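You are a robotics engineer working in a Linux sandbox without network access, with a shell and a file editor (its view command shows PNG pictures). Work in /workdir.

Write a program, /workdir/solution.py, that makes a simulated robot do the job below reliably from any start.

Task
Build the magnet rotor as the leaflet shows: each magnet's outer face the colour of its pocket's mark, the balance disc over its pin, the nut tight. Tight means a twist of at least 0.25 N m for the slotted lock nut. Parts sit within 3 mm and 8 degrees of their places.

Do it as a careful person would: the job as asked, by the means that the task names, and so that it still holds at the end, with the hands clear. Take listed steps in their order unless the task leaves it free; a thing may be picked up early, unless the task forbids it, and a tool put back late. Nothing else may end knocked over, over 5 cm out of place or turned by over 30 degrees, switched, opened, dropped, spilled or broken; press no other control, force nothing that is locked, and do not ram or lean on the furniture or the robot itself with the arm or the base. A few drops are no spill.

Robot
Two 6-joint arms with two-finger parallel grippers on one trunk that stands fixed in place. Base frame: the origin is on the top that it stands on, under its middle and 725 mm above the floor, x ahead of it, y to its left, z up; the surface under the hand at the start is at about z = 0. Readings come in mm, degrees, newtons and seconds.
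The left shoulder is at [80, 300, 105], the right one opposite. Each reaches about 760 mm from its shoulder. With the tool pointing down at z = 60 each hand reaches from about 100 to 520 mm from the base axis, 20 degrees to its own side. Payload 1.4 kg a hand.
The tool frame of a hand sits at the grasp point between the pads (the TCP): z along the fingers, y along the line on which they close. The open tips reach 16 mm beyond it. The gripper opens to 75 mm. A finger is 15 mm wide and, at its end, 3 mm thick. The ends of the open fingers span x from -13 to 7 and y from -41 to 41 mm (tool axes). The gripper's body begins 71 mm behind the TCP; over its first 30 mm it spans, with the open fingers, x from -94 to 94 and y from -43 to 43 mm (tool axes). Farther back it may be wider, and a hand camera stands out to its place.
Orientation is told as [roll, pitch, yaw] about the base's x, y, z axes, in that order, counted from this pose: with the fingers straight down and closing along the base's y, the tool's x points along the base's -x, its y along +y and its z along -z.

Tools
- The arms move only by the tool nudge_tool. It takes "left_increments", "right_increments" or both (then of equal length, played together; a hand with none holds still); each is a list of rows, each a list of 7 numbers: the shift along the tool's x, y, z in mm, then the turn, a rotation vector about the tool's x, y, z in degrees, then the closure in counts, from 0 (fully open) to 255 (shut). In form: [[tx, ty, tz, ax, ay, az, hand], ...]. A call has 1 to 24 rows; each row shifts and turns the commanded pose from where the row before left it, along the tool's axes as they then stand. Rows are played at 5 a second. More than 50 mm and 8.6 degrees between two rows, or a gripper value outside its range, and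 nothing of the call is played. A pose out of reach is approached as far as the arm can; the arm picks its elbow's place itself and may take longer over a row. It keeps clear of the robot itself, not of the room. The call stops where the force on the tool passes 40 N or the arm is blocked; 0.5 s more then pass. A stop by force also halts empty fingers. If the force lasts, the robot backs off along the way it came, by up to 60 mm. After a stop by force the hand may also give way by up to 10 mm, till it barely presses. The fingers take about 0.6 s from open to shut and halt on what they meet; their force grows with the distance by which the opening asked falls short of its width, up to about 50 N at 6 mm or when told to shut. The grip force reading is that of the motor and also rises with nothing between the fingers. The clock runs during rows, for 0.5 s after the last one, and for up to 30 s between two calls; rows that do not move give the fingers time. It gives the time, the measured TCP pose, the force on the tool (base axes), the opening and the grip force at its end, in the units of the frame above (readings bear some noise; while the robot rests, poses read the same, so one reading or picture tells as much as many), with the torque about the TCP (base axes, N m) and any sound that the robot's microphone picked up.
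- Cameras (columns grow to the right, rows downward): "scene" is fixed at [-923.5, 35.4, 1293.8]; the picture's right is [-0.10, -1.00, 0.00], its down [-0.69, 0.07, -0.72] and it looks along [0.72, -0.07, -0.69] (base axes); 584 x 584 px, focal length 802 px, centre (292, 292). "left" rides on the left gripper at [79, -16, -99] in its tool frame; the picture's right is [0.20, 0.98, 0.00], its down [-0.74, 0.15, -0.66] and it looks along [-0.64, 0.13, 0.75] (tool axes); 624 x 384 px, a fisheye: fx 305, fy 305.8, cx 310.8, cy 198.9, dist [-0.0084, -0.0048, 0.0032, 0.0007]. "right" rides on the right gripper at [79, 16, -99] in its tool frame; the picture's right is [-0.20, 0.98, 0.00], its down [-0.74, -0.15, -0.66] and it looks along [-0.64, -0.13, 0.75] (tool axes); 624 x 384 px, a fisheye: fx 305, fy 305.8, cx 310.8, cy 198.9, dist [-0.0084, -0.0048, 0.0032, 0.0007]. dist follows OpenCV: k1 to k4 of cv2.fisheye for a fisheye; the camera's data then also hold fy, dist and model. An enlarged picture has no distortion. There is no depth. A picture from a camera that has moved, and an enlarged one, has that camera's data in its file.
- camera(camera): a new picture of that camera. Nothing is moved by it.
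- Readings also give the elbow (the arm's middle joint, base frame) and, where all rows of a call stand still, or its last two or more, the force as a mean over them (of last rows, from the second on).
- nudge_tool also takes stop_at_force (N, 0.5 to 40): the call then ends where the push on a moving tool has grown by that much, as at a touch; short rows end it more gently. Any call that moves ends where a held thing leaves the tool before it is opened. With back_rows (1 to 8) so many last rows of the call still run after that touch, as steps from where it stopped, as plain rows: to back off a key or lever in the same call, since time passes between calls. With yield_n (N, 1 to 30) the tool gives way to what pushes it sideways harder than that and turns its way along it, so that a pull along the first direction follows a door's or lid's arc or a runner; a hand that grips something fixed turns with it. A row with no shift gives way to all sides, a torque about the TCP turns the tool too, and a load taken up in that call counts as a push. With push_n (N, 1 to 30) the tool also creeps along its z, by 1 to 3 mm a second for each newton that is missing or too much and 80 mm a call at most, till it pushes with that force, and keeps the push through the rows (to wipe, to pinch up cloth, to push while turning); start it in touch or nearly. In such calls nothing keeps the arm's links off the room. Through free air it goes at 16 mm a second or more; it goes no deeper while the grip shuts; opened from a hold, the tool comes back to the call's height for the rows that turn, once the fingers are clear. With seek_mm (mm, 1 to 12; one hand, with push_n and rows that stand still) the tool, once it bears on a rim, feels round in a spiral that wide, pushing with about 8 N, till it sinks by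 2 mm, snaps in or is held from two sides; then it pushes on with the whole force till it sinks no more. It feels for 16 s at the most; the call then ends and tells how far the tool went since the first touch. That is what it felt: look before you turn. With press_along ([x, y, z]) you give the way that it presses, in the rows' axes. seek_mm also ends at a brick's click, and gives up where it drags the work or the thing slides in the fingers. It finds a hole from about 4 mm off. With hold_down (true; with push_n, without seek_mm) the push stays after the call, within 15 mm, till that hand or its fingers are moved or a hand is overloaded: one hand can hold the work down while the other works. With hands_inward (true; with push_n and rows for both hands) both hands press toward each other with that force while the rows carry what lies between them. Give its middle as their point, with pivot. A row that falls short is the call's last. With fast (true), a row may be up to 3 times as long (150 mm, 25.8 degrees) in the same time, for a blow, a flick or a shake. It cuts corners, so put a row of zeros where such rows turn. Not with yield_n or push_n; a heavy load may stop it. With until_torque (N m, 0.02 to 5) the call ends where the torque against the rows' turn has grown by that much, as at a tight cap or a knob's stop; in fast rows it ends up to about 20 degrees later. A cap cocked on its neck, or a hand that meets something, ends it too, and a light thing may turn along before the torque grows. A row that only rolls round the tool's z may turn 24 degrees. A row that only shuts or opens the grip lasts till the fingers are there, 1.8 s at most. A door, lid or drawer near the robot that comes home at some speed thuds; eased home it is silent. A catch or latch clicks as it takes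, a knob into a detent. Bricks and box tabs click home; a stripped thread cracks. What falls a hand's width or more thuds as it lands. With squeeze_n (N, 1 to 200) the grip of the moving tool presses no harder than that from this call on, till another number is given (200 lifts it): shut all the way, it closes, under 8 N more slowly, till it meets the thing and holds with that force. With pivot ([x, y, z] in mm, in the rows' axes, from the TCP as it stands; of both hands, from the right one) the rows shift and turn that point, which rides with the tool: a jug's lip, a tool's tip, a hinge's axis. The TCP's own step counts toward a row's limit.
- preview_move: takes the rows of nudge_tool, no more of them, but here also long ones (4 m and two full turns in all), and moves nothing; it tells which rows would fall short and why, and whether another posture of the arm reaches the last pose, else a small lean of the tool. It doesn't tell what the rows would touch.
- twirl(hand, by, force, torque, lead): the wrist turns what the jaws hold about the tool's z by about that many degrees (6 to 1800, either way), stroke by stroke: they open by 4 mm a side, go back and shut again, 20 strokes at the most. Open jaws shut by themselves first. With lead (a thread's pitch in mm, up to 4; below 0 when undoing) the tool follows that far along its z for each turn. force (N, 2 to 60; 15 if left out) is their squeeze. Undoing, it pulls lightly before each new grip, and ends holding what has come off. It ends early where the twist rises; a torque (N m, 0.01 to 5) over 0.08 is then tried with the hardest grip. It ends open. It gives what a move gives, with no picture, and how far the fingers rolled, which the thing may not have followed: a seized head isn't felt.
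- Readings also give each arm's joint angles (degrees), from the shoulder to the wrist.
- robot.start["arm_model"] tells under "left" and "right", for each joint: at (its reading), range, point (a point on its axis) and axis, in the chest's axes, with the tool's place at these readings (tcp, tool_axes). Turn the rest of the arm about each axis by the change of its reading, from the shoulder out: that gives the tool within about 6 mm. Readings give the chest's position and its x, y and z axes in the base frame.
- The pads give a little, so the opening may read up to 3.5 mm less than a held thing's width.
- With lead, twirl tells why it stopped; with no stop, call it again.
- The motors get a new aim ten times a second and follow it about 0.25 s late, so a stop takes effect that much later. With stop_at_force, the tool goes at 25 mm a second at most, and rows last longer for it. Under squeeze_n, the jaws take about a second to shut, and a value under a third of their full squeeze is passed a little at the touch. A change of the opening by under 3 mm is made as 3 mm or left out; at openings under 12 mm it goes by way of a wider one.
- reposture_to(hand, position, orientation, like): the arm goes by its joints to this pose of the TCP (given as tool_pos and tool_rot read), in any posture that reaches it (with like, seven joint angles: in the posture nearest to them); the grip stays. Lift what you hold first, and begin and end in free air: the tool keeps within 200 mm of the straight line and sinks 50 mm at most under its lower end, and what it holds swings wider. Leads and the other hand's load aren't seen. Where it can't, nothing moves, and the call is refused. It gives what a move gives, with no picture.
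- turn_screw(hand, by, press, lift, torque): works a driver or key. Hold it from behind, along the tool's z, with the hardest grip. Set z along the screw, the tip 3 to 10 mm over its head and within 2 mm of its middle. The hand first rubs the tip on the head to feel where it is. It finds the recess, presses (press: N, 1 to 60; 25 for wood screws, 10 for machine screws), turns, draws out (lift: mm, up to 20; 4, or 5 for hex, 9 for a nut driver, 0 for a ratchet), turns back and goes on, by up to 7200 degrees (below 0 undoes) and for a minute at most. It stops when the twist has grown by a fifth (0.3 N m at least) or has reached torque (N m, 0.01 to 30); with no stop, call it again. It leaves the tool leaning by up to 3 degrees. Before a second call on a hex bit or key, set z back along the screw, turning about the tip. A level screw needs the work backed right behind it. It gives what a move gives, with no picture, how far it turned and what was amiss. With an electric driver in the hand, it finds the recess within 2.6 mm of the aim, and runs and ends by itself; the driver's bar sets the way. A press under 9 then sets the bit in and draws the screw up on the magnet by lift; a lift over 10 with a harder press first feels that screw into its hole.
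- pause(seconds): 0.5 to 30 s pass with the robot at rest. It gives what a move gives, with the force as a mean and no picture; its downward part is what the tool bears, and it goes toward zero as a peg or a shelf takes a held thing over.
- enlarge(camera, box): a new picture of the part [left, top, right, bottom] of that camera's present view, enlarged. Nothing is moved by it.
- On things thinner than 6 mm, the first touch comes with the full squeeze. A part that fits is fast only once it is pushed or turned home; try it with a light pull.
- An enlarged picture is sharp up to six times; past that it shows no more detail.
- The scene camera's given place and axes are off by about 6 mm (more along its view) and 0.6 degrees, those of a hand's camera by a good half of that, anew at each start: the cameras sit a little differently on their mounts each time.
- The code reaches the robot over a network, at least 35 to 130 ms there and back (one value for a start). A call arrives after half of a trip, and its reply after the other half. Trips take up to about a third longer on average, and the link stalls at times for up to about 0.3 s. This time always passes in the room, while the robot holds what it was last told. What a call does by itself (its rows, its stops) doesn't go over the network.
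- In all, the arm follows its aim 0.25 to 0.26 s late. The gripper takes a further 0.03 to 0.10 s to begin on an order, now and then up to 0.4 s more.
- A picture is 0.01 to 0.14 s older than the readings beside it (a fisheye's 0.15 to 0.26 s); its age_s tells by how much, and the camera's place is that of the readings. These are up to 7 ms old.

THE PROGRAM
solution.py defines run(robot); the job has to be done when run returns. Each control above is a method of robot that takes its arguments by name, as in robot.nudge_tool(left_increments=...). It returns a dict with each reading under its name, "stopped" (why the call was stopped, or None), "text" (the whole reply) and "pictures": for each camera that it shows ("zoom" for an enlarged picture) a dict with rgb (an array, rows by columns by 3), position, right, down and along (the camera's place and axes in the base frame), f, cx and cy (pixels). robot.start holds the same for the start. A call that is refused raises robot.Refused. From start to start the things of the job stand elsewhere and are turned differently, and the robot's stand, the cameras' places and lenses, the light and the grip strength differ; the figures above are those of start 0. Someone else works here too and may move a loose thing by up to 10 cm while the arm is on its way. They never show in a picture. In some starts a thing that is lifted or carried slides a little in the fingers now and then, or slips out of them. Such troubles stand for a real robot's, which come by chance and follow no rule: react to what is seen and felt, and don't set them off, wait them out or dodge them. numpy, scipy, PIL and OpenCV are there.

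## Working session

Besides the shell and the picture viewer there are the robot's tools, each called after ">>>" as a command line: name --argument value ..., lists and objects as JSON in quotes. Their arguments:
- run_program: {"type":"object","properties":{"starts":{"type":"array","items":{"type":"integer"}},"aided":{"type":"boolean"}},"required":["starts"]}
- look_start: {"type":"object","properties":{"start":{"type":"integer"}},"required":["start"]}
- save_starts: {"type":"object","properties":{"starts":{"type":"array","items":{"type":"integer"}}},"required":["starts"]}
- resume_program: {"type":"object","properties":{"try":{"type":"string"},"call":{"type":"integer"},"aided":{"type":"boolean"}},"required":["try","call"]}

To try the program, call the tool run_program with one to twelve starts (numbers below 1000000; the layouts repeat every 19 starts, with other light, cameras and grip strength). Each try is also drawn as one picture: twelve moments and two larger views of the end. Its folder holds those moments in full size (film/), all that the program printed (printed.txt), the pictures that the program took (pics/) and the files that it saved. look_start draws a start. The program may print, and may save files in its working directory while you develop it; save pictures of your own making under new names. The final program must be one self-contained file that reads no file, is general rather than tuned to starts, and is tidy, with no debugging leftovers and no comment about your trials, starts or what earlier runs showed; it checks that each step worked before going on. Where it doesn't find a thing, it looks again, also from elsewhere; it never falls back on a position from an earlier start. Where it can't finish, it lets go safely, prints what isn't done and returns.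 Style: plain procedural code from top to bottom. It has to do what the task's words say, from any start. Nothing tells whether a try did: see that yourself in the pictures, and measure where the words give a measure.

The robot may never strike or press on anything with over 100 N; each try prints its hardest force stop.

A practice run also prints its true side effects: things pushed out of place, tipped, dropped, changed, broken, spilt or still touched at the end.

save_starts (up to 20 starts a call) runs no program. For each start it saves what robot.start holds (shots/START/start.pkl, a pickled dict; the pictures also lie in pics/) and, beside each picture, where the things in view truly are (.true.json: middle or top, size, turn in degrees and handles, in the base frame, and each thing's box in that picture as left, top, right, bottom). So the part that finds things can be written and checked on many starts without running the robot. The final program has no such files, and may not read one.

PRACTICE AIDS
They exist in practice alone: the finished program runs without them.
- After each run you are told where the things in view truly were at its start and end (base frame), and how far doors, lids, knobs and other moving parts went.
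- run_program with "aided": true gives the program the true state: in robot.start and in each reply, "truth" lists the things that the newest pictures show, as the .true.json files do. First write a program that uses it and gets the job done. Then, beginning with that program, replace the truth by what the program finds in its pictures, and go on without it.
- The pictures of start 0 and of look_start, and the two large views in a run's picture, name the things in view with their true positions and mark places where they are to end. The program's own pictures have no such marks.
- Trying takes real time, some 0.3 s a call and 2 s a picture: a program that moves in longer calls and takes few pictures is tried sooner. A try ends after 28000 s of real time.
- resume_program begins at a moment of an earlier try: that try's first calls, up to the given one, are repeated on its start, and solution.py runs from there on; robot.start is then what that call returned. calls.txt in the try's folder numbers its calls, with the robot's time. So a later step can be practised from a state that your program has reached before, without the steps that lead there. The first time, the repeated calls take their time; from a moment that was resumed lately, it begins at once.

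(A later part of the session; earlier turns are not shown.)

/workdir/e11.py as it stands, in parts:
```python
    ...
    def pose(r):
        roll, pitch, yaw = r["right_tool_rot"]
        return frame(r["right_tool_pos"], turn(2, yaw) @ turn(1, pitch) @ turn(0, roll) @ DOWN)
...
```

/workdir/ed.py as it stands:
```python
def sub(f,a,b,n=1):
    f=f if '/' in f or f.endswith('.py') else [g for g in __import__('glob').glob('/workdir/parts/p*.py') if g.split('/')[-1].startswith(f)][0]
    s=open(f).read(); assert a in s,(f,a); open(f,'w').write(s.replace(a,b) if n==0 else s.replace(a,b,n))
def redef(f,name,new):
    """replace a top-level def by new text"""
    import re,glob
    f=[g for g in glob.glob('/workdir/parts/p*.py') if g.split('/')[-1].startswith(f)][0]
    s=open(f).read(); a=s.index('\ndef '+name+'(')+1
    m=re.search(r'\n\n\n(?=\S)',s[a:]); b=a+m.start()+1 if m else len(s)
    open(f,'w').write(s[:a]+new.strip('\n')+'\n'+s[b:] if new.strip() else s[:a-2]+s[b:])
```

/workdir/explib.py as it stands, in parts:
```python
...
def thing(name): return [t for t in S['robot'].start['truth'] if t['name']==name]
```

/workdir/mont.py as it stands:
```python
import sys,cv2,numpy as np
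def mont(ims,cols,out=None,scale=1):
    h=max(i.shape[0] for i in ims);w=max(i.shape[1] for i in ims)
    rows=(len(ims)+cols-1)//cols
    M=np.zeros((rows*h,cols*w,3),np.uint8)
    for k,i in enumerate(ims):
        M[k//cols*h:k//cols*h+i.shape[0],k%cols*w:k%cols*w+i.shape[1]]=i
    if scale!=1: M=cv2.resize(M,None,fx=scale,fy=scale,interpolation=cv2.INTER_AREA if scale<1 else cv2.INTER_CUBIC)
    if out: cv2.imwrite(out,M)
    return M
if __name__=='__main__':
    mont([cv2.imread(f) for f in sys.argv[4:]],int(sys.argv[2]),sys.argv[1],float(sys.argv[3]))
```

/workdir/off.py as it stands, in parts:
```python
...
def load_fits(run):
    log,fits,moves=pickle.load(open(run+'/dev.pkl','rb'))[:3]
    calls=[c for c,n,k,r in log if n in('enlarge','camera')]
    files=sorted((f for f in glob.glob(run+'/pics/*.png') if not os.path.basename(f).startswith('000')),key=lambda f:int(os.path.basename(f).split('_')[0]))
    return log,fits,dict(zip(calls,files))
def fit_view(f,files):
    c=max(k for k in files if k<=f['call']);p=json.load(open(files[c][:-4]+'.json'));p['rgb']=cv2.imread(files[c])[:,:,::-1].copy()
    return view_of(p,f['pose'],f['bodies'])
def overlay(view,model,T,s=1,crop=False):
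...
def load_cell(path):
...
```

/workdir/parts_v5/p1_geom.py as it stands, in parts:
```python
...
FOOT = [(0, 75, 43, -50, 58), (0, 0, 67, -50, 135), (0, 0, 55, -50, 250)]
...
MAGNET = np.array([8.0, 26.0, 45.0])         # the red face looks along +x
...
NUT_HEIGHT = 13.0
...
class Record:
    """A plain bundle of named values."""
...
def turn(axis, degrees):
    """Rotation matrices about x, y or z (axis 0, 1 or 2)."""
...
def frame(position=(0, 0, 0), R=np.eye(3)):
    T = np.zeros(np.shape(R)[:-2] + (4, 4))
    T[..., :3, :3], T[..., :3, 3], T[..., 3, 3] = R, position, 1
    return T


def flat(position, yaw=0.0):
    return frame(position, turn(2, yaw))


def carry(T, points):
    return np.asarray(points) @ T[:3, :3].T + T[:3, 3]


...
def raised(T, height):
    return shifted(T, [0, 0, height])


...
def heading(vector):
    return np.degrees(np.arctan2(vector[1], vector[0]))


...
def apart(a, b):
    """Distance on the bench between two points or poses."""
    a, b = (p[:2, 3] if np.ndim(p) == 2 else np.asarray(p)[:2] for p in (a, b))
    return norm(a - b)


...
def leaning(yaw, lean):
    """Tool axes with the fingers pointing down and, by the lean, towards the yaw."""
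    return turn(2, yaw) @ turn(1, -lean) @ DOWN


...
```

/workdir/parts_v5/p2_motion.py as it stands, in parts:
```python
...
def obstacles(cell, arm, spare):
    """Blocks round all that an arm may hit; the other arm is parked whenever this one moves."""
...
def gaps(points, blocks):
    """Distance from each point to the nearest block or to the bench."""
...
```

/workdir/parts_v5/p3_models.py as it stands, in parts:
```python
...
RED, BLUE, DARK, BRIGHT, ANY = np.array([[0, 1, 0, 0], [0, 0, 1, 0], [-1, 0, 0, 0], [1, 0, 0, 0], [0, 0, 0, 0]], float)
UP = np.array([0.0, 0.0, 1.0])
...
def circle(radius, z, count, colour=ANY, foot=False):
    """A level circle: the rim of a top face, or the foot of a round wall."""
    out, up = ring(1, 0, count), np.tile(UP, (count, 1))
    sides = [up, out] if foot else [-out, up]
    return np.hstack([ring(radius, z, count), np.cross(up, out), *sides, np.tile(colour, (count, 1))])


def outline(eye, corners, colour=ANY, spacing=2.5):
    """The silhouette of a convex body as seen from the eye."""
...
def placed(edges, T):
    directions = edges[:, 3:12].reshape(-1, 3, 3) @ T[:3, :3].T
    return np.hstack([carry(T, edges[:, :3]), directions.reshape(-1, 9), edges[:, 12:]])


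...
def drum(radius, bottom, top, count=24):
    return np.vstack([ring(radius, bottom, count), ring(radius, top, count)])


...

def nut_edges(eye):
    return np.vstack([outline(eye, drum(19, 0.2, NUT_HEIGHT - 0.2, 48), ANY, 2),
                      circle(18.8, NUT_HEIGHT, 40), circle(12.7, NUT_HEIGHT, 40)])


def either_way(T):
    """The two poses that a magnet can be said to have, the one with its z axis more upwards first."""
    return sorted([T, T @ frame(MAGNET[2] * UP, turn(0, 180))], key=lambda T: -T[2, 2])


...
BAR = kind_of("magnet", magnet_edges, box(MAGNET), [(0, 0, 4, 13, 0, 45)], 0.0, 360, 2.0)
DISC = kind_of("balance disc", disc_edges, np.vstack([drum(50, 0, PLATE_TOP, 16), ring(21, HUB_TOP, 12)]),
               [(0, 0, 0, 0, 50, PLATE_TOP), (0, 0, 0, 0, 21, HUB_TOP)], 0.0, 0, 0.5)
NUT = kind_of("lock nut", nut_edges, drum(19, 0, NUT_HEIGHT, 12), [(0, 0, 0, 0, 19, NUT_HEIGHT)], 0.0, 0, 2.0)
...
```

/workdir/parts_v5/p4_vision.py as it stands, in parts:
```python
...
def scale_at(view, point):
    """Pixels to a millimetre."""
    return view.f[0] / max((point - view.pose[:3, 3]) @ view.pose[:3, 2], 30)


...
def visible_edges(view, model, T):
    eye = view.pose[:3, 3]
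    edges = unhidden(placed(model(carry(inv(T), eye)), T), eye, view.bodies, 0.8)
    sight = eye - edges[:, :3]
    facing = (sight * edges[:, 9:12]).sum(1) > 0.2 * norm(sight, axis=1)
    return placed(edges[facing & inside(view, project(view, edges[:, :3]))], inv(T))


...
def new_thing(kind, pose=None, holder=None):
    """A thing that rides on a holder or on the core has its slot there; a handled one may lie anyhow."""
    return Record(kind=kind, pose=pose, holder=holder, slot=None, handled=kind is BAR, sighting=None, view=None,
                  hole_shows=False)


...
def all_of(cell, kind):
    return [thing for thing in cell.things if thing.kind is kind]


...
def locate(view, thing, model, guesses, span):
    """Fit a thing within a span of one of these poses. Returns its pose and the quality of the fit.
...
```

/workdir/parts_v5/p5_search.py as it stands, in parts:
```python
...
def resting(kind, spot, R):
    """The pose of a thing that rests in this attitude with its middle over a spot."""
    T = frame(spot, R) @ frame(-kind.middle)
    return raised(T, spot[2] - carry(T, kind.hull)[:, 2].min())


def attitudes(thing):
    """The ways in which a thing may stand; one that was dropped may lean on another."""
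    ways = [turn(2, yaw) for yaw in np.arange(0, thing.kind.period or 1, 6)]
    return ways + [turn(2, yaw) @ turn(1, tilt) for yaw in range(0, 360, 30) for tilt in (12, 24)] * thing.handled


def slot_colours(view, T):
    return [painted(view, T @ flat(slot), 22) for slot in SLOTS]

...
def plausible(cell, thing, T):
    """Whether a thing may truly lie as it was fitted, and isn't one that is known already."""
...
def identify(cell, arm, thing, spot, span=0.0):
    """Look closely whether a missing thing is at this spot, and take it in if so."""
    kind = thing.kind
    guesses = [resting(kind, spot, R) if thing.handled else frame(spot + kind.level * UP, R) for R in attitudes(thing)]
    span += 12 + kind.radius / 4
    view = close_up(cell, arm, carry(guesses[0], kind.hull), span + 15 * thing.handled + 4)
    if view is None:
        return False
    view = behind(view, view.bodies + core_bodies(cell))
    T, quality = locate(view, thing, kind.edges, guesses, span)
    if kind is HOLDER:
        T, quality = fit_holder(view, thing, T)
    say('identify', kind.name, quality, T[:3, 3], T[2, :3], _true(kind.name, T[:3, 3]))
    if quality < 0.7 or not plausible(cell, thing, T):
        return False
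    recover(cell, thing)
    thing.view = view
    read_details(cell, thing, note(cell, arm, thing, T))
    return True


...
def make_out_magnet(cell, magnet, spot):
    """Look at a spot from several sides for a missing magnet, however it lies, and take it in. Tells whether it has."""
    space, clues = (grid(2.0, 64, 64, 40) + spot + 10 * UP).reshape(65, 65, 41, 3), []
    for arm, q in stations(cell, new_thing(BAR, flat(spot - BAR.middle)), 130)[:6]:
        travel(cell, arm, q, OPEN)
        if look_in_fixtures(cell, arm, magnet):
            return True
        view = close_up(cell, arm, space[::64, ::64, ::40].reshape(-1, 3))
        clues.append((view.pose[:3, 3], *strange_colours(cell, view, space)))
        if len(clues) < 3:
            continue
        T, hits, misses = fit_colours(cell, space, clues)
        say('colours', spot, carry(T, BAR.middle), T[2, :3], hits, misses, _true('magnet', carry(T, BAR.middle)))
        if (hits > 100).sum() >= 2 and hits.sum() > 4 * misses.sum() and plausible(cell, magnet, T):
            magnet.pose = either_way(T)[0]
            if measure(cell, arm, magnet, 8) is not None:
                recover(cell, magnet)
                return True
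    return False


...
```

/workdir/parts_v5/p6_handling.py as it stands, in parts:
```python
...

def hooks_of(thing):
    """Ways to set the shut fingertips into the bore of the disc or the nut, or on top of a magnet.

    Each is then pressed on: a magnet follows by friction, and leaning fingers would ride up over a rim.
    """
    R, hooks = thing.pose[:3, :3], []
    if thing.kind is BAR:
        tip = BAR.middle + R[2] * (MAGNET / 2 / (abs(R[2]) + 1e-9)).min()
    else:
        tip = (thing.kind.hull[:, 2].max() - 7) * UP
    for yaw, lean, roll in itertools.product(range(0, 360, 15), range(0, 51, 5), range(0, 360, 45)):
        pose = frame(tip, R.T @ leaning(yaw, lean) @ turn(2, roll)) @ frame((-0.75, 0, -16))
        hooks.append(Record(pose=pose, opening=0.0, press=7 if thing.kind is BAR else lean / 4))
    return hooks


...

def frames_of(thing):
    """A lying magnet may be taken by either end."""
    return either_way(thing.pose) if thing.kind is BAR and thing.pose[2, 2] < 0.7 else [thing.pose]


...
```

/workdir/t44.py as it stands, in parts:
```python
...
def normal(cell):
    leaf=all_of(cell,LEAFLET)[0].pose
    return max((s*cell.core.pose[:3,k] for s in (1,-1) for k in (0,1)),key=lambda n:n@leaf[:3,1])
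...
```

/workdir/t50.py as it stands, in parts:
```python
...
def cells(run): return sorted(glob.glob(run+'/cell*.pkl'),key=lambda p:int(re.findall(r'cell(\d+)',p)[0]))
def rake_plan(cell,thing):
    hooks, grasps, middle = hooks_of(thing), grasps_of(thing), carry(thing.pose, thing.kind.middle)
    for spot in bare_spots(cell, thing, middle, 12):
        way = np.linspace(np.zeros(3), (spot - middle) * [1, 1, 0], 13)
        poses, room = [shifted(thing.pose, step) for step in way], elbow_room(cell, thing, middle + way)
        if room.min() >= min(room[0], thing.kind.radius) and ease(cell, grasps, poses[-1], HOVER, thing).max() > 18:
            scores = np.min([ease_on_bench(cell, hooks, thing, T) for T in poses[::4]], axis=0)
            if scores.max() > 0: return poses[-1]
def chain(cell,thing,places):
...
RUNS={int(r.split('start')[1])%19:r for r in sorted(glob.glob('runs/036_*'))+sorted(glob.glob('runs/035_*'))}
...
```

```bash
cd /workdir; for s in 165 170; do echo == $s; awk '/SETBACK the lock nut slipped/{f=1} f' runs/038_start$s/dev.txt | grep -E "spot|identify|DROP" | head -24 | cut -c1-170; done; grep -h "identify lock nut" runs/038*/dev.txt runs/036*/dev.txt | grep -v "^\[[0-9][0-9]\? " | awk '$6>0.7' | cut -c1-170 | head -20
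```

```text
== 165
[511 853] spot [288. 532.   0.] 0.10
[511 853] spot [440. 376.   0.] 0.08
[511 853] spot [420. 288.   0.] 0.08
[512 853] identify lock nut 0.00 [294.7 539.7   7.7] [-0.4 -0.   0.9] [([74.0, -181.0, 19.0], -122.0, 93, [-2.0, 40.0])]
[513 853] identify lock nut 0.16 [426.3 364.5   6.2] [-0.5 -0.   0.9] [([74.0, -181.0, 19.0], -122.0, 93, [-2.0, 40.0])]
[514 853] identify lock nut 0.24 [394.8 294.3  14.3] [-0.4 -0.   0.9] [([74.0, -181.0, 19.0], -122.0, 93, [-2.0, 40.0])]
[515 853] identify lock nut 0.00 [318.2 156.2   0. ] [0. 0. 1.] [([74.0, -181.0, 19.0], -122.0, 93, [-2.0, 40.0])]
[516 853] identify lock nut 0.32 [300.8 135.4 103.9] [-0.4 -0.   0.9] [([74.0, -181.0, 19.0], -122.0, 93, [-2.0, 40.0])]
[519 860] spot [264. 164.   0.] 0.19
[519 860] spot [ 72. 212.   0.] 0.11
[519 860] spot [172. 112.   0.] 0.09
[520 860] identify lock nut 0.16 [267.8 164.4  -3.3] [-0.2 -0.   1. ] [([74.0, -181.0, 19.0], -123.0, 92, [-2.0, 40.0])]
[521 860] identify lock nut 0.14 [ 74.7 215.8   4.2] [-0.2  0.   1. ] [([74.0, -181.0, 19.0], -123.0, 92, [-2.0, 40.0])]
[522 860] identify lock nut 0.23 [176.5 104.4   0.3] [-0.2  0.   1. ] [([74.0, -181.0, 19.0], -123.0, 92, [-2.0, 40.0])]
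[523 860] identify lock nut 0.00 [318.2 156.2   0. ] [0. 0. 1.] [([74.0, -181.0, 19.0], -123.0, 92, [-2.0, 40.0])]
[524 860] identify lock nut 0.18 [274.8 173.3  95.3] [-0.4 -0.   0.9] [([74.0, -181.0, 19.0], -123.0, 92, [-2.0, 40.0])]
[528 872] spot [348. 412.   0.] 0.08
[528 872] spot [320. 312.   0.] 0.07
[528 872] spot [428. 392.   0.] 0.05
[529 872] identify lock nut 0.68 [345.9 387.5  11. ] [-0.4  0.1  0.9] []
[530 872] identify lock nut 0.61 [326.5 315.7   8.3] [-0.4  0.   0.9] []
[531 872] identify lock nut 0.45 [426.9 375.7   6.1] [-0.4 -0.1  0.9] []
[532 872] identify lock nut 0.35 [277.7 122.   96.7] [-0.5 -0.1  0.9] []
[535 879] spot [328.  92.   0.] 0.23
== 170
[797 1434] spot [ 196. -120.    0.] 0.33
[797 1434] spot [544. 148.   0.] 0.23
[797 1434] spot [312.  28.   0.] 0.17
[798 1434] identify lock nut 0.41 [ 188.7 -124.2    0.1] [-0.5  0.   0.9] [([178.0, -121.0, 19.0], -49.0, 90, [-8.0, 46.0])]
[799 1434] identify lock nut 0.62 [535.3 138.2   5.3] [-0.5  0.   0.9] [([178.0, -121.0, 19.0], -49.0, 90, [-8.0, 46.0])]
[800 1434] identify lock nut 0.21 [303.1  19.4   6.7] [-0.4  0.1  0.9] [([178.0, -121.0, 19.0], -49.0, 90, [-8.0, 46.0])]
[801 1434] identify lock nut 0.42 [ 186.6 -125.6    7.8] [-0.5  0.   0.9] [([178.0, -121.0, 19.0], -49.0, 90, [-8.0, 46.0])]
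[806 1448] spot [ 192. -136.    0.] 0.41
[806 1448] spot [312. -72.   0.] 0.21
[806 1448] spot [ -44. -304.    0.] 0.11
[807 1448] identify lock nut 0.38 [ 198.1 -124.3   11.7] [-0.5  0.   0.8] [([178.0, -121.0, 19.0], -49.0, 90, [-8.0, 46.0])]
[808 1448] identify lock nut 0.25 [318.5 -63.    8.8] [-0.4 -0.1  0.9] [([178.0, -121.0, 19.0], -49.0, 90, [-8.0, 46.0])]
[809 1448] identify lock nut 0.23 [ -33.5 -295.     6.8] [-0.4 -0.   0.9] [([178.0, -121.0, 19.0], -49.0, 90, [-8.0, 46.0])]
[810 1448] identify lock nut 0.26 [ 197.3 -125.1   11.9] [-0.5 -0.   0.9] [([178.0, -121.0, 19.0], -49.0, 90, [-8.0, 46.0])]
[812 1456] spot [320. -68.   0.] 0.14
[812 1456] spot [316.  24.   0.] 0.14
[812 1456] spot [252.   4.   0.] 0.12
[813 1456] identify lock nut 0.31 [318.6 -66.9  -0.4] [-0.4 -0.   0.9] [([178.0, -121.0, 19.0], -49.0, 90, [-8.0, 46.0])]
[814 1456] identify lock nut 0.23 [309.1  22.3   6. ] [-0.4  0.   0.9] [([178.0, -121.0, 19.0], -49.0, 90, [-8.0, 46.0])]
[815 1456] identify lock nut 0.18 [250.1  10.8   1.2] [-0.2  0.1  1. ] [([178.0, -121.0, 19.0], -49.0, 90, [-8.0, 46.0])]
[816 1456] identify lock nut 0.19 [ 193.2 -131.4   10.3] [-0.4 -0.   0.9] [([178.0, -121.0, 19.0], -49.0, 90, [-8.0, 46.0])]
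[818 1464] spot [ 184. -144.    0.] 0.15
[818 1464] spot [156. -16.   0.] 0.15
[818 1464] spot [ -48. -284.    0.] 0.14
[701 1198] identify lock nut 0.86 [ 248.  -291.1    2.3] [ 0. -0.  1.] [([248.0, -291.0, 7.0], -12.0, 0, [0.0, 13.0])]
[656 1124] identify lock nut 0.87 [ 666.6 -214.5   -0.3] [0. 0. 1.] [([662.0, -213.0, 7.0], -69.0, 0, [0.0, 13.0])]
[717 1320] identify lock nut 0.78 [171.6 -79.6   0.4] [0. 0. 1.] [([170.0, -83.0, 7.0], 136.0, 0, [0.0, 13.0])]
[843 1517] identify lock nut 0.93 [ 154.  -167.7    2.5] [ 0. -0.  1.] [([153.0, -164.0, 7.0], -18.0, 0, [0.0, 13.0])]
[691 1229] identify lock nut 0.81 [ 505.  -406.6   -0.2] [ 0. -0.  1.] [([502.0, -403.0, 7.0], 67.0, 0, [0.0, 13.0])]
[625 1161] identify lock nut 0.73 [ 147.2 -184.3   -0.3] [-0. -0.  1.] [([154.0, -181.0, 7.0], 103.0, 0, [0.0, 13.0])]
[1090 1731] identify lock nut 0.76 [ 444.6 -120.7    1.7] [0. 0. 1.] [([442.0, -126.0, 7.0], -108.0, 0, [0.0, 13.0])]
[2176 3860] identify lock nut 0.91 [ 252.3 -407.3    2.1] [ 0. -0.  1.] [([264.0, -394.0, 7.0], 150.0, 0, [0.0, 13.0])]
```

```bash
cd /workdir && cat > t61.py <<'EOF'
from off import *
run='runs/038_start170'
log,fits,files=load_fits(run)
ims=[cv2.imread(files[c]) for c in (798,801,807,810,816)]
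run='runs/038_start165'
log,fits,files=load_fits(run)
for f in fits:
    if f['call']>511 and apart(f['T'],np.array([75,-180,0]))<50: print(f['call'],f['q']); ims.append(cv2.imread(files[f['call']]))
mont(ims[:8],4,'tmp/a.png',.6)
EOF
python t61.py
```

```text
570 0.2714285714285714
578 0.32857142857142857
587 0.29285714285714287
663 0.32142857142857145
671 0.30714285714285716
717 0.6
791 0.34285714285714286
800 0.37142857142857144
876 0.2714285714285714
931 0.5928571428571429
1007 0.35
1016 0.2857142857142857
1101 0.32857142857142857
1146 0.5928571428571429
1211 0.34285714285714286
1220 0.35
1229 0.32142857142857145
1305 0.36428571428571427
1313 0.35
1359 0.6
1426 0.32142857142857145
1434 0.30714285714285716
1443 0.30714285714285716
1520 0.24285714285714285
1528 0.37142857142857144
1574 0.6428571428571429
```

View /workdir/tmp/a.png

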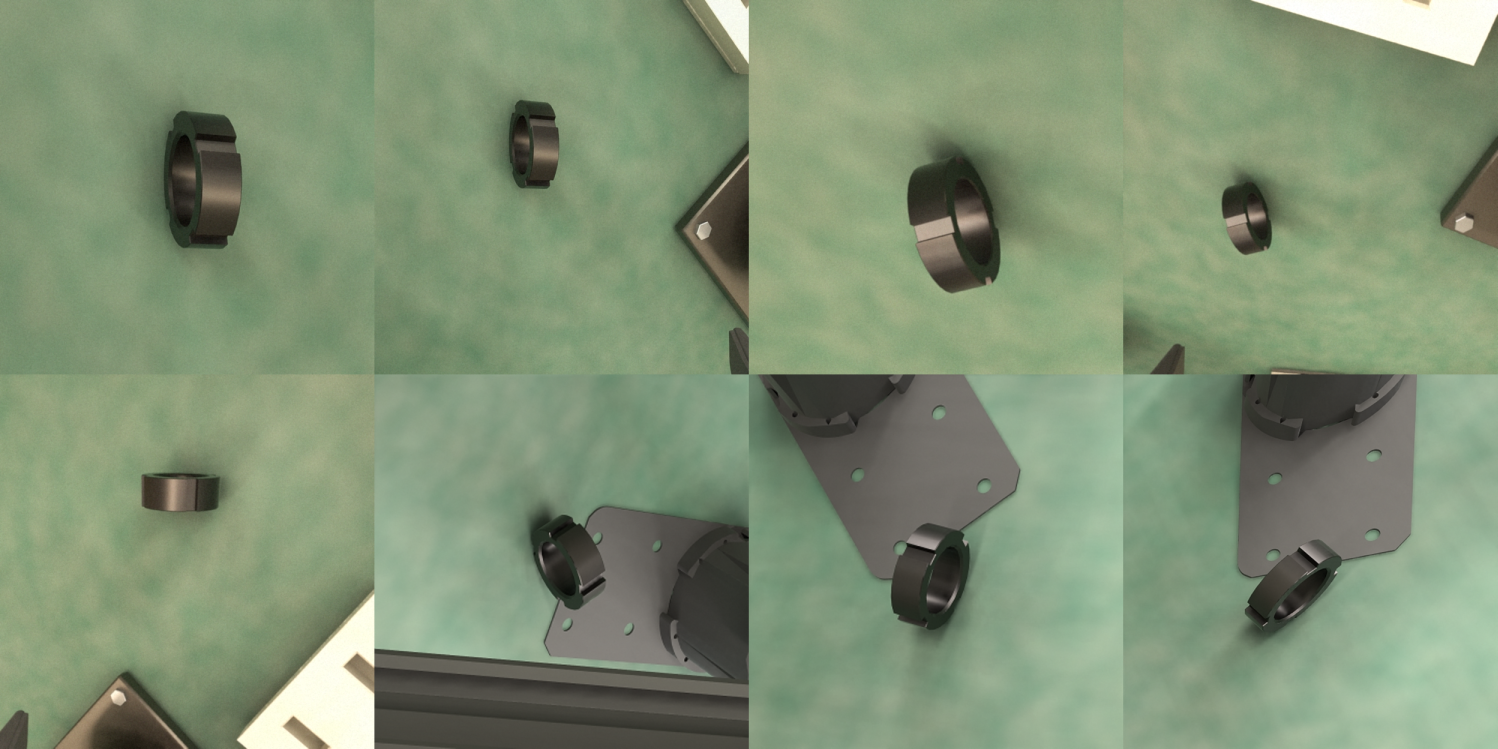

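```bash
cd /workdir && cat > tmp/edit13.py <<'EOF'
import sys; sys.path.insert(0,'/workdir')
from ed import *
redef('p3','nut_edges','''def nut_edges(eye):
    face = np.vstack([circle(18.8, NUT_HEIGHT, 40), circle(12.7, NUT_HEIGHT, 40)])
    return np.vstack([outline(eye, drum(19, 0.2, NUT_HEIGHT - 0.2, 48), ANY, 2),
                      face, placed(face, frame(NUT_HEIGHT * UP, turn(0, 180)))])
''')
redef('p3','either_way','''def either_way(kind, T):
    """The two poses that a magnet or the nut can be said to have, the one with its z axis more upwards first."""
    return sorted([T, T @ frame(2 * kind.middle, turn(0, 180))], key=lambda T: -T[2, 2])
''')
sub('p5','either_way(T)[0]','either_way(BAR, T)[0]')
redef('p6','frames_of','''def frames_of(thing):
    """A lying magnet may be taken by either end, and a nut on its rim from either side."""
    return either_way(thing.kind, thing.pose) if thing.kind is not DISC and thing.pose[2, 2] < 0.7 else [thing.pose]
''')
redef('p5','attitudes','''def attitudes(thing):
    """The ways in which a thing may stand; one that was dropped may lean on another, and the nut stand on its rim."""
    ways = [turn(2, yaw) for yaw in np.arange(0, thing.kind.period or 1, 6)]
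    if thing.handled:
        ways += [turn(2, yaw) @ turn(1, tilt) for yaw in range(0, 360, 30) for tilt in (12, 24)]
        ways += [turn(2, yaw) @ turn(1, 90) for yaw in range(0, 180, 10) if thing.kind is NUT]
    return ways
''')
EOF
python tmp/edit13.py && cat > t62.py <<'EOF'
from off import *
import re,time,sys
ims=[]
for run,truth,lim in (('runs/038_start165',(75,-180),900),('runs/038_start170',(178,-121),1000)):
    log,fits,files=load_fits(run); F={}
    for f in fits: F[f['call']]=f
    spots={}
    n=0
    for l in open(run+'/dev.txt'):
        m=re.match(r'\[(\d+) \d+\] identify lock nut (\S+)',l)
        if not m or int(m[1])<500 or int(m[1])>lim or int(m[1]) not in F: continue
        c=int(m[1]); f=F[c]; v=fit_view(f,files); near=apart(f['T'],np.array([*truth,0]))<45
        if not near and float(m[2])<.45: continue
        # the spot: where the picture's middle meets the level
        ray=v.pose[:3,:3]@np.r_[(np.array(v.rgb.shape[1::-1])/2-v.centre)/v.f,1]
        spot=v.pose[:3,3]+ray*(6-v.pose[2,3])/ray[2]; spot[2]=0
        spot=np.r_[f['T'][:2,3],0]
        th=new_thing(NUT); th.handled=True
        t=time.time()
        T,q=locate(v,th,NUT.edges,[resting(NUT,spot,R) for R in attitudes(th)],17)
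        print(run[-3:],c,'TRUE' if near else 'false',m[2],'->',round(q,2),carry(T,NUT.middle).round(),T[2,2].round(2),'scale %.1f'%scale_at(v,T[:3,3]),'%.1fs'%(time.time()-t))
        if q>.6 or near:
            im=cv2.resize(overlay(v,NUT.edges,T,1,True),(250,250)); cv2.putText(im,f'{c} {q:.2f}',(4,18),0,.6,(0,255,255),2); ims.append(im)
mont(ims[:42],7,'tmp/a.png',.9)
EOF
python t62.py | cut -c1-90
```

```text
165 529 false 0.68 -> 0.37 [345. 390.  15.] 0.93 scale 4.6 0.7s
165 530 false 0.61 -> 0.62 [327. 319.  14.] 0.91 scale 4.8 0.8s
165 531 false 0.45 -> 0.49 [422. 369.  15.] 0.93 scale 4.3 0.7s
165 570 TRUE 0.27 -> 0.73 [  75. -185.   19.] 0.03 scale 3.7 0.6s
165 578 TRUE 0.33 -> 0.79 [  72. -189.   23.] 0.02 scale 4.2 0.6s
165 587 TRUE 0.29 -> 0.77 [  73. -185.   21.] 0.03 scale 3.4 0.6s
165 637 false 0.52 -> 0.05 [328. 117.  13.] 0.9 scale 3.0 0.6s
165 663 TRUE 0.32 -> 0.76 [  76. -187.   19.] 0.02 scale 3.6 0.6s
165 671 TRUE 0.31 -> 0.79 [  74. -187.   22.] 0.01 scale 4.5 0.6s
165 706 false 0.46 -> 0.27 [285.  96.   7.] 1.0 scale 2.8 0.6s
165 717 TRUE 0.60 -> 0.89 [  72. -183.   15.] -0.02 scale 2.9 0.7s
165 791 TRUE 0.34 -> 0.78 [  71. -188.   22.] 0.01 scale 4.2 0.7s
165 800 TRUE 0.37 -> 0.82 [  75. -184.   21.] 0.01 scale 3.5 0.6s
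165 850 false 0.67 -> 0.04 [322. 102.  19.] -0.0 scale 3.0 0.6s
165 876 TRUE 0.27 -> 0.76 [  79. -186.   20.] 0.01 scale 3.6 0.6s
170 798 TRUE 0.41 -> 0.84 [ 190. -121.   15.] -0.02 scale 5.2 0.7s
170 799 false 0.62 -> 0.44 [530. 125.  16.] 0.93 scale 4.2 0.7s
170 801 TRUE 0.42 -> 0.81 [ 191. -121.   15.] -0.02 scale 3.4 0.7s
170 807 TRUE 0.38 -> 0.9 [ 192. -125.   20.] 0.0 scale 5.2 0.7s
170 810 TRUE 0.26 -> 0.91 [ 192. -126.   19.] 0.0 scale 2.8 0.6s
170 816 TRUE 0.19 -> 0.95 [ 195. -126.   19.] -0.01 scale 3.4 0.6s
170 819 TRUE 0.38 -> 0.8 [ 194. -123.   18.] 0.02 scale 5.3 0.7s
170 822 TRUE 0.38 -> 0.8 [ 194. -123.   18.] 0.01 scale 2.5 0.7s
170 828 TRUE 0.28 -> 0.94 [ 191. -125.   19.] -0.0 scale 3.3 0.7s
170 844 TRUE 0.35 -> 0.86 [ 198. -125.   14.] 0.01 scale 3.8 0.7s
170 847 TRUE 0.60 -> 0.81 [ 198. -126.   12.] 0.01 scale 3.0 0.7s
170 855 TRUE 0.16 -> 0.92 [ 198. -131.   10.] -0.0 scale 3.1 0.7s
170 862 TRUE 0.26 -> 0.96 [ 195. -125.   14.] 0.0 scale 2.7 0.6s
170 866 TRUE 0.30 -> 0.81 [ 189. -125.   10.] 0.01 scale 3.5 0.6s
170 869 TRUE 0.28 -> 0.79 [ 188. -127.    8.] 0.01 scale 2.1 0.6s
170 877 TRUE 0.19 -> 0.9 [ 187. -118.    7.] -0.03 scale 2.2 0.5s
170 919 TRUE 0.36 -> 0.86 [ 197. -124.   12.] 0.01 scale 3.8 0.7s
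170 922 TRUE 0.33 -> 0.84 [ 197. -125.   11.] 0.02 scale 2.9 0.6s
170 926 TRUE 0.37 -> 0.89 [ 197. -126.   18.] 0.01 scale 3.9 0.6s
170 929 TRUE 0.28 -> 0.82 [ 197. -127.   16.] 0.01 scale 2.9 0.7s
170 937 TRUE 0.15 -> 0.93 [ 195. -127.   14.] -0.01 scale 3.1 0.6s
170 944 TRUE 0.20 -> 0.91 [ 193. -125.   11.] 0.01 scale 2.4 0.6s
170 952 TRUE 0.24 -> 0.93 [ 192. -121.   10.] -0.02 scale 2.8 0.6s
170 968 TRUE 0.13 -> 0.73 [ 191. -123.   22.] -0.03 scale 2.6 0.7s
170 988 TRUE 0.44 -> 0.83 [ 190. -119.   16.] -0.02 scale 5.2 0.7s
170 989 false 0.61 -> 0.85 [546. 135.  10.] 0.89 scale 4.1 0.6s
170 991 TRUE 0.29 -> 0.8 [ 190. -119.   16.] -0.02 scale 3.4 0.7s
170 998 TRUE 0.31 -> 0.92 [ 192. -125.   20.] 0.0 scale 5.1 0.8s
```

View /workdir/tmp/a.png

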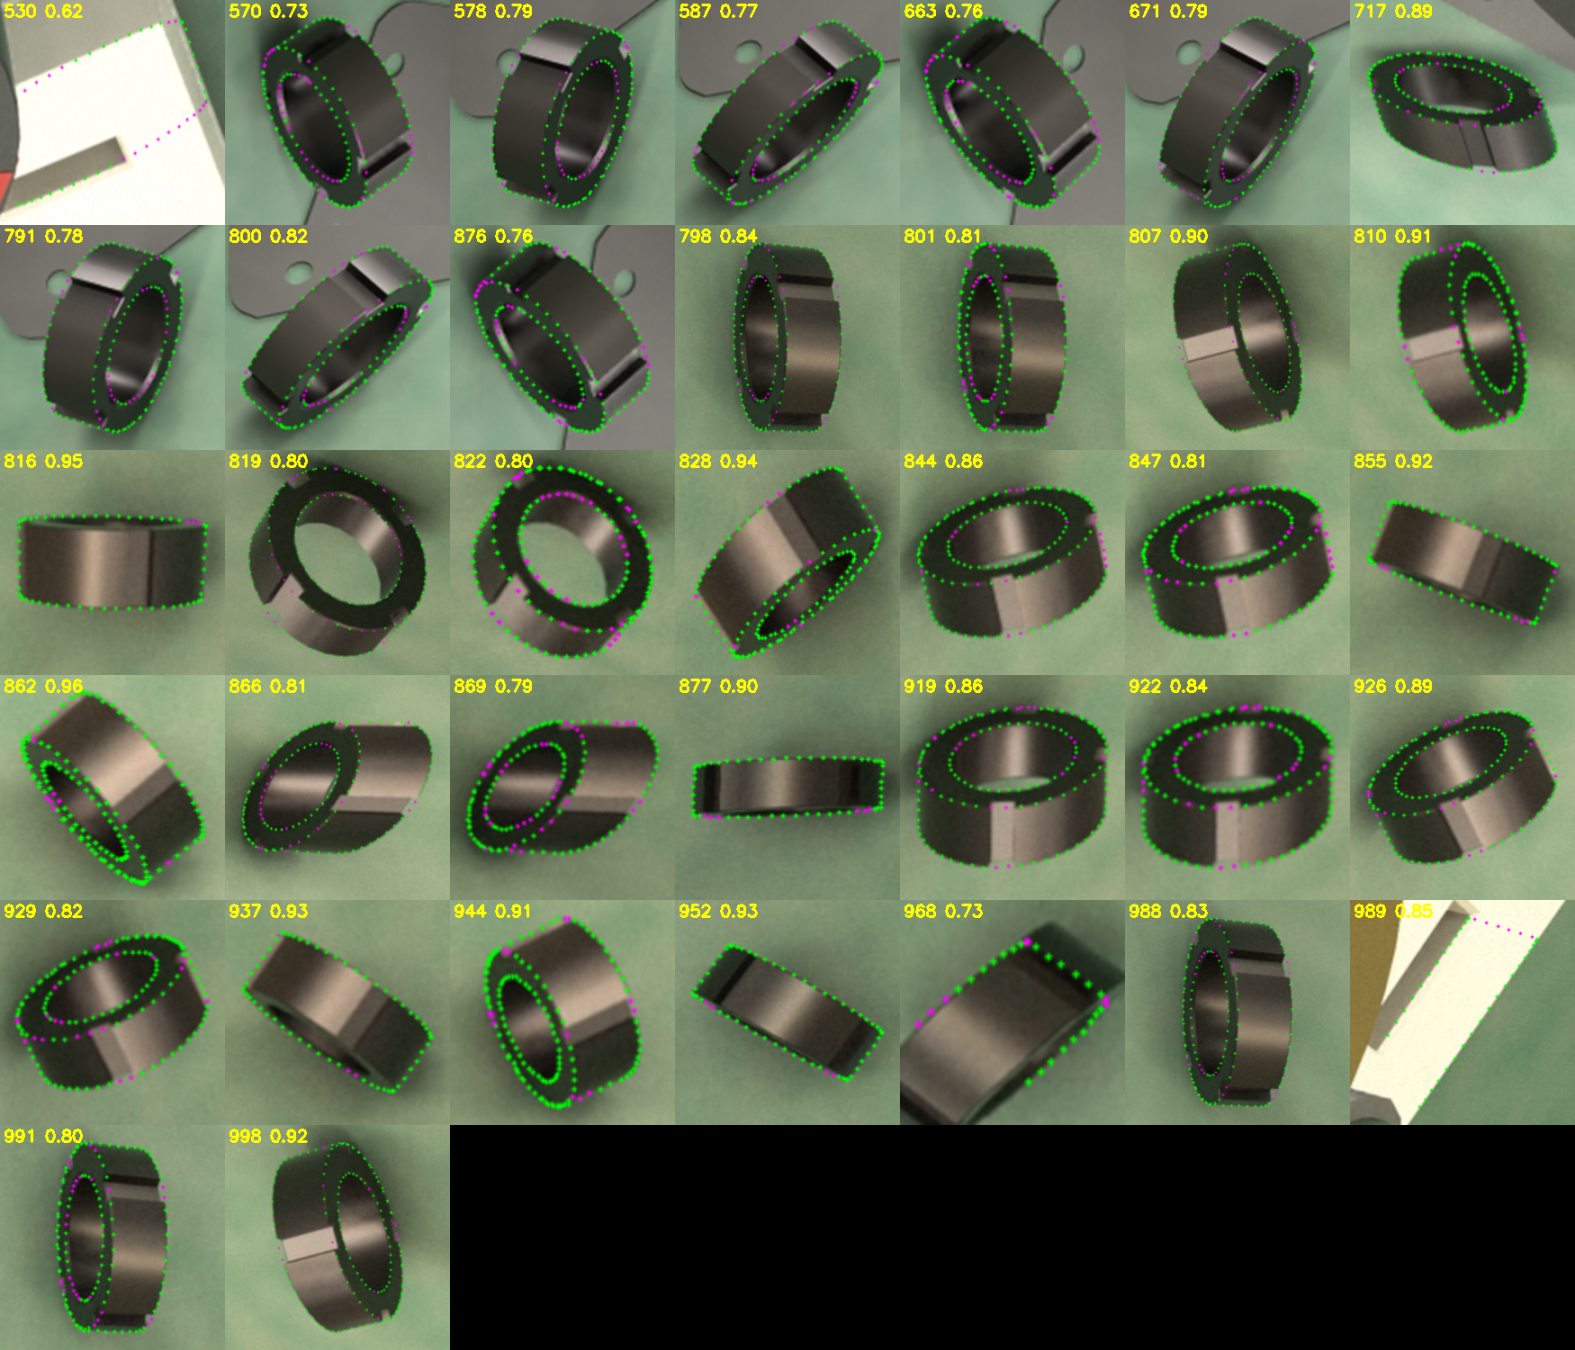

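```bash
cd /workdir && python - <<'EOF'
from ed import *
sub('p5',"    if quality < 0.7 or not plausible(cell, thing, T):\n","    if quality < 0.7 or len(visible_edges(view, kind.edges, T)) < 60 or not plausible(cell, thing, T):\n")
redef('p6','hooks_of','''def hooks_of(thing):
    """Ways to set the shut fingertips into the bore of the disc or the nut, or else on top of a thing.

    Each is then pressed on: from the top a thing follows by friction, and leaning fingers would ride up over a rim.
    """
    kind, R, hooks = thing.kind, thing.pose[:3, :3], []
    on_top = kind is BAR or R[2, 2] < 0.7
    height = (MAGNET / 2 / (abs(R[2]) + 1e-9)).min() if kind is BAR else ((kind.hull - kind.middle) @ R[2]).max()
    tip = kind.middle + R[2] * height if on_top else 2 * kind.middle - 7 * UP
    for yaw, lean, roll in itertools.product(range(0, 360, 15), range(0, 51, 5), range(0, 360, 45)):
        pose = frame(tip, R.T @ leaning(yaw, lean) @ turn(2, roll)) @ frame((-0.75, 0, -16))
        hooks.append(Record(pose=pose, opening=0.0, press=7 if on_top else lean / 4))
    return hooks
''')
EOF
cat > t63.py <<'EOF'
import t50,off
from t50 import *
from multiprocessing import Pool
def one(k):
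    rng=np.random.default_rng(k);out=[]
    cell=load_cell(cells(RUNS[k])[1]);nut=all_of(cell,NUT)[0];P0=nut.pose
    cell.things=[t for t in cell.things if t.kind not in (BAR,DISC)]
    n=0
    while n<3:
        c=(P0+(cell.core.pose-P0)*rng.random())[:3,3]
        p=np.r_[c[:2]+rng.normal(0,90,2),0];R=turn(2,rng.uniform(0,360))@turn(1,90)@turn(2,rng.uniform(0,360))
        if k==13 and n==0: p=np.array([75,-183.,0]);R=turn(2,-32)@turn(1,90)
        if k==18 and n==0: p=np.array([185,-123.,0])
        nut.pose=resting(NUT,p,R);nut.handled=True
        g=gaps(carry(raised(nut.pose,.5),np.vstack([NUT.hull,NUT.middle])),[b for b in obstacles(cell,cell.arms[0],nut)]+[[*cell.arms[0].foot[:2],0,*s] for s in FOOT]).min()
        if g<=0 and not(k==13 and n==0): continue
        n+=1;t=time.time();T=nut.pose
        s=chain(cell,nut,[flat((0,0,18),a) for a in range(0,360,30)])
        out.append(f'{k} {p[:2].round()} yaw {heading(T[:3,2]):.0f} {s} {time.time()-t:.0f}s')
    return out
if __name__=='__main__':
    with Pool(2) as P:
        for o in P.imap(one,sorted(RUNS)): print(' | '.join(o),flush=True)
EOF
timeout 560 python t63.py
```

```text
0 [ 397. -235.] yaw 6 FAIL(take 0) 1s | 0 [ 472. -115.] yaw -164 FAIL(take 0) 1s | 0 [ 377. -442.] yaw 12 FAIL(take 0) 1s
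1 [ 403. -270.] yaw -162 FAIL(take 0) 1s | 1 [ 448. -340.] yaw 73 FAIL(take 0) 1s | 1 [ 372. -275.] yaw 58 FAIL(take 0) 1s
2 [ 552. -205.] yaw -81 FAIL(take 0) 1s | 2 [ 536. -327.] yaw 39 FAIL(take 0) 1s | 2 [ 501. -151.] yaw -50 FAIL(take 0) 1s
3 [ -56. -117.] yaw -150 FAIL(take 0) 1s | 3 [  60. -126.] yaw -96 FAIL(take 0) 1s | 3 [ 201. -136.] yaw -149 FAIL(take 0) 1s
4 [365. -60.] yaw 29 FAIL(take 0) 1s | 4 [ 386. -343.] yaw -46 FAIL(take 0) 1s | 4 [ 270. -259.] yaw 64 FAIL(take 0) 1s
5 [ 310. -288.] yaw 103 FAIL(take 0) 1s | 5 [ 422. -408.] yaw 18 FAIL(take 0) 1s | 5 [ 333. -378.] yaw -9 FAIL(take 0) 1s
6 [ 546. -544.] yaw 135 FAIL(take 0) 1s | 6 [ 527. -415.] yaw -8 FAIL(take 0) 1s | 6 [ 241. -469.] yaw 50 FAIL(take 0) 1s
7 [ 139. -362.] yaw 16 FAIL(take 0) 1s | 7 [ -26. -281.] yaw -133 FAIL(take 0) 1s | 7 [ 155. -322.] yaw -111 FAIL(take 0) 1s
8 [ 525. -197.] yaw 70 FAIL(take 0) 1s | 8 [ 479. -120.] yaw -142 FAIL(take 0) 1s | 8 [ 531. -263.] yaw -138 FAIL(take 0) 1s
9 [ 374. -346.] yaw -80 FAIL(take 0) 1s | 9 [ 548. -275.] yaw -61 FAIL(take 0) 1s | 9 [ 475. -447.] yaw -5 FAIL(take 0) 1s
10 [ 266. -238.] yaw 54 FAIL(take 0) 1s | 10 [ 247. -216.] yaw -89 FAIL(take 0) 1s | 10 [ 357. -337.] yaw 50 FAIL(take 0) 1s
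11 [399. -71.] yaw 99 FAIL(take 0) 1s | 11 [ 205. -123.] yaw 174 FAIL(take 0) 1s | 11 [ 216. -135.] yaw 58 FAIL(take 0) 1s
12 [ 695. -154.] yaw 65 FAIL(take 0) 1s | 12 [ 710. -388.] yaw 93 FAIL(take 0) 1s | 12 [ 485. -277.] yaw 49 FAIL(take 0) 1s
13 [  75. -183.] yaw -32 FAIL(take 0) 1s | 13 [498. 159.] yaw -32 FAIL(take 0) 1s | 13 [334.  40.] yaw 158 FAIL(take 0) 1s
14 [193. 130.] yaw -95 FAIL(take 0) 1s | 14 [166.  58.] yaw -10 FAIL(take 0) 1s | 14 [ 145. -257.] yaw 57 FAIL(take 0) 1s
15 [ 538. -157.] yaw 165 FAIL(take 0) 1s | 15 [537. -92.] yaw -21 FAIL(take 0) 1s | 15 [354. -20.] yaw -168 FAIL(take 0) 1s
16 [ 308. -432.] yaw 67 FAIL(take 0) 1s | 16 [ 195. -395.] yaw -5 FAIL(take 0) 1s | 16 [ 310. -393.] yaw -16 FAIL(take 0) 1s
17 [163. -15.] yaw -95 FAIL(take 0) 1s | 17 [-38. 119.] yaw -1 FAIL(take 0) 1s | 17 [ 75. 121.] yaw 2 FAIL(take 0) 1s
18 [ 185. -123.] yaw 30 FAIL(take 0) 1s | 18 [278. -15.] yaw -40 FAIL(take 0) 1s | 18 [ 203. -128.] yaw -135 FAIL(take 0) 1s
```

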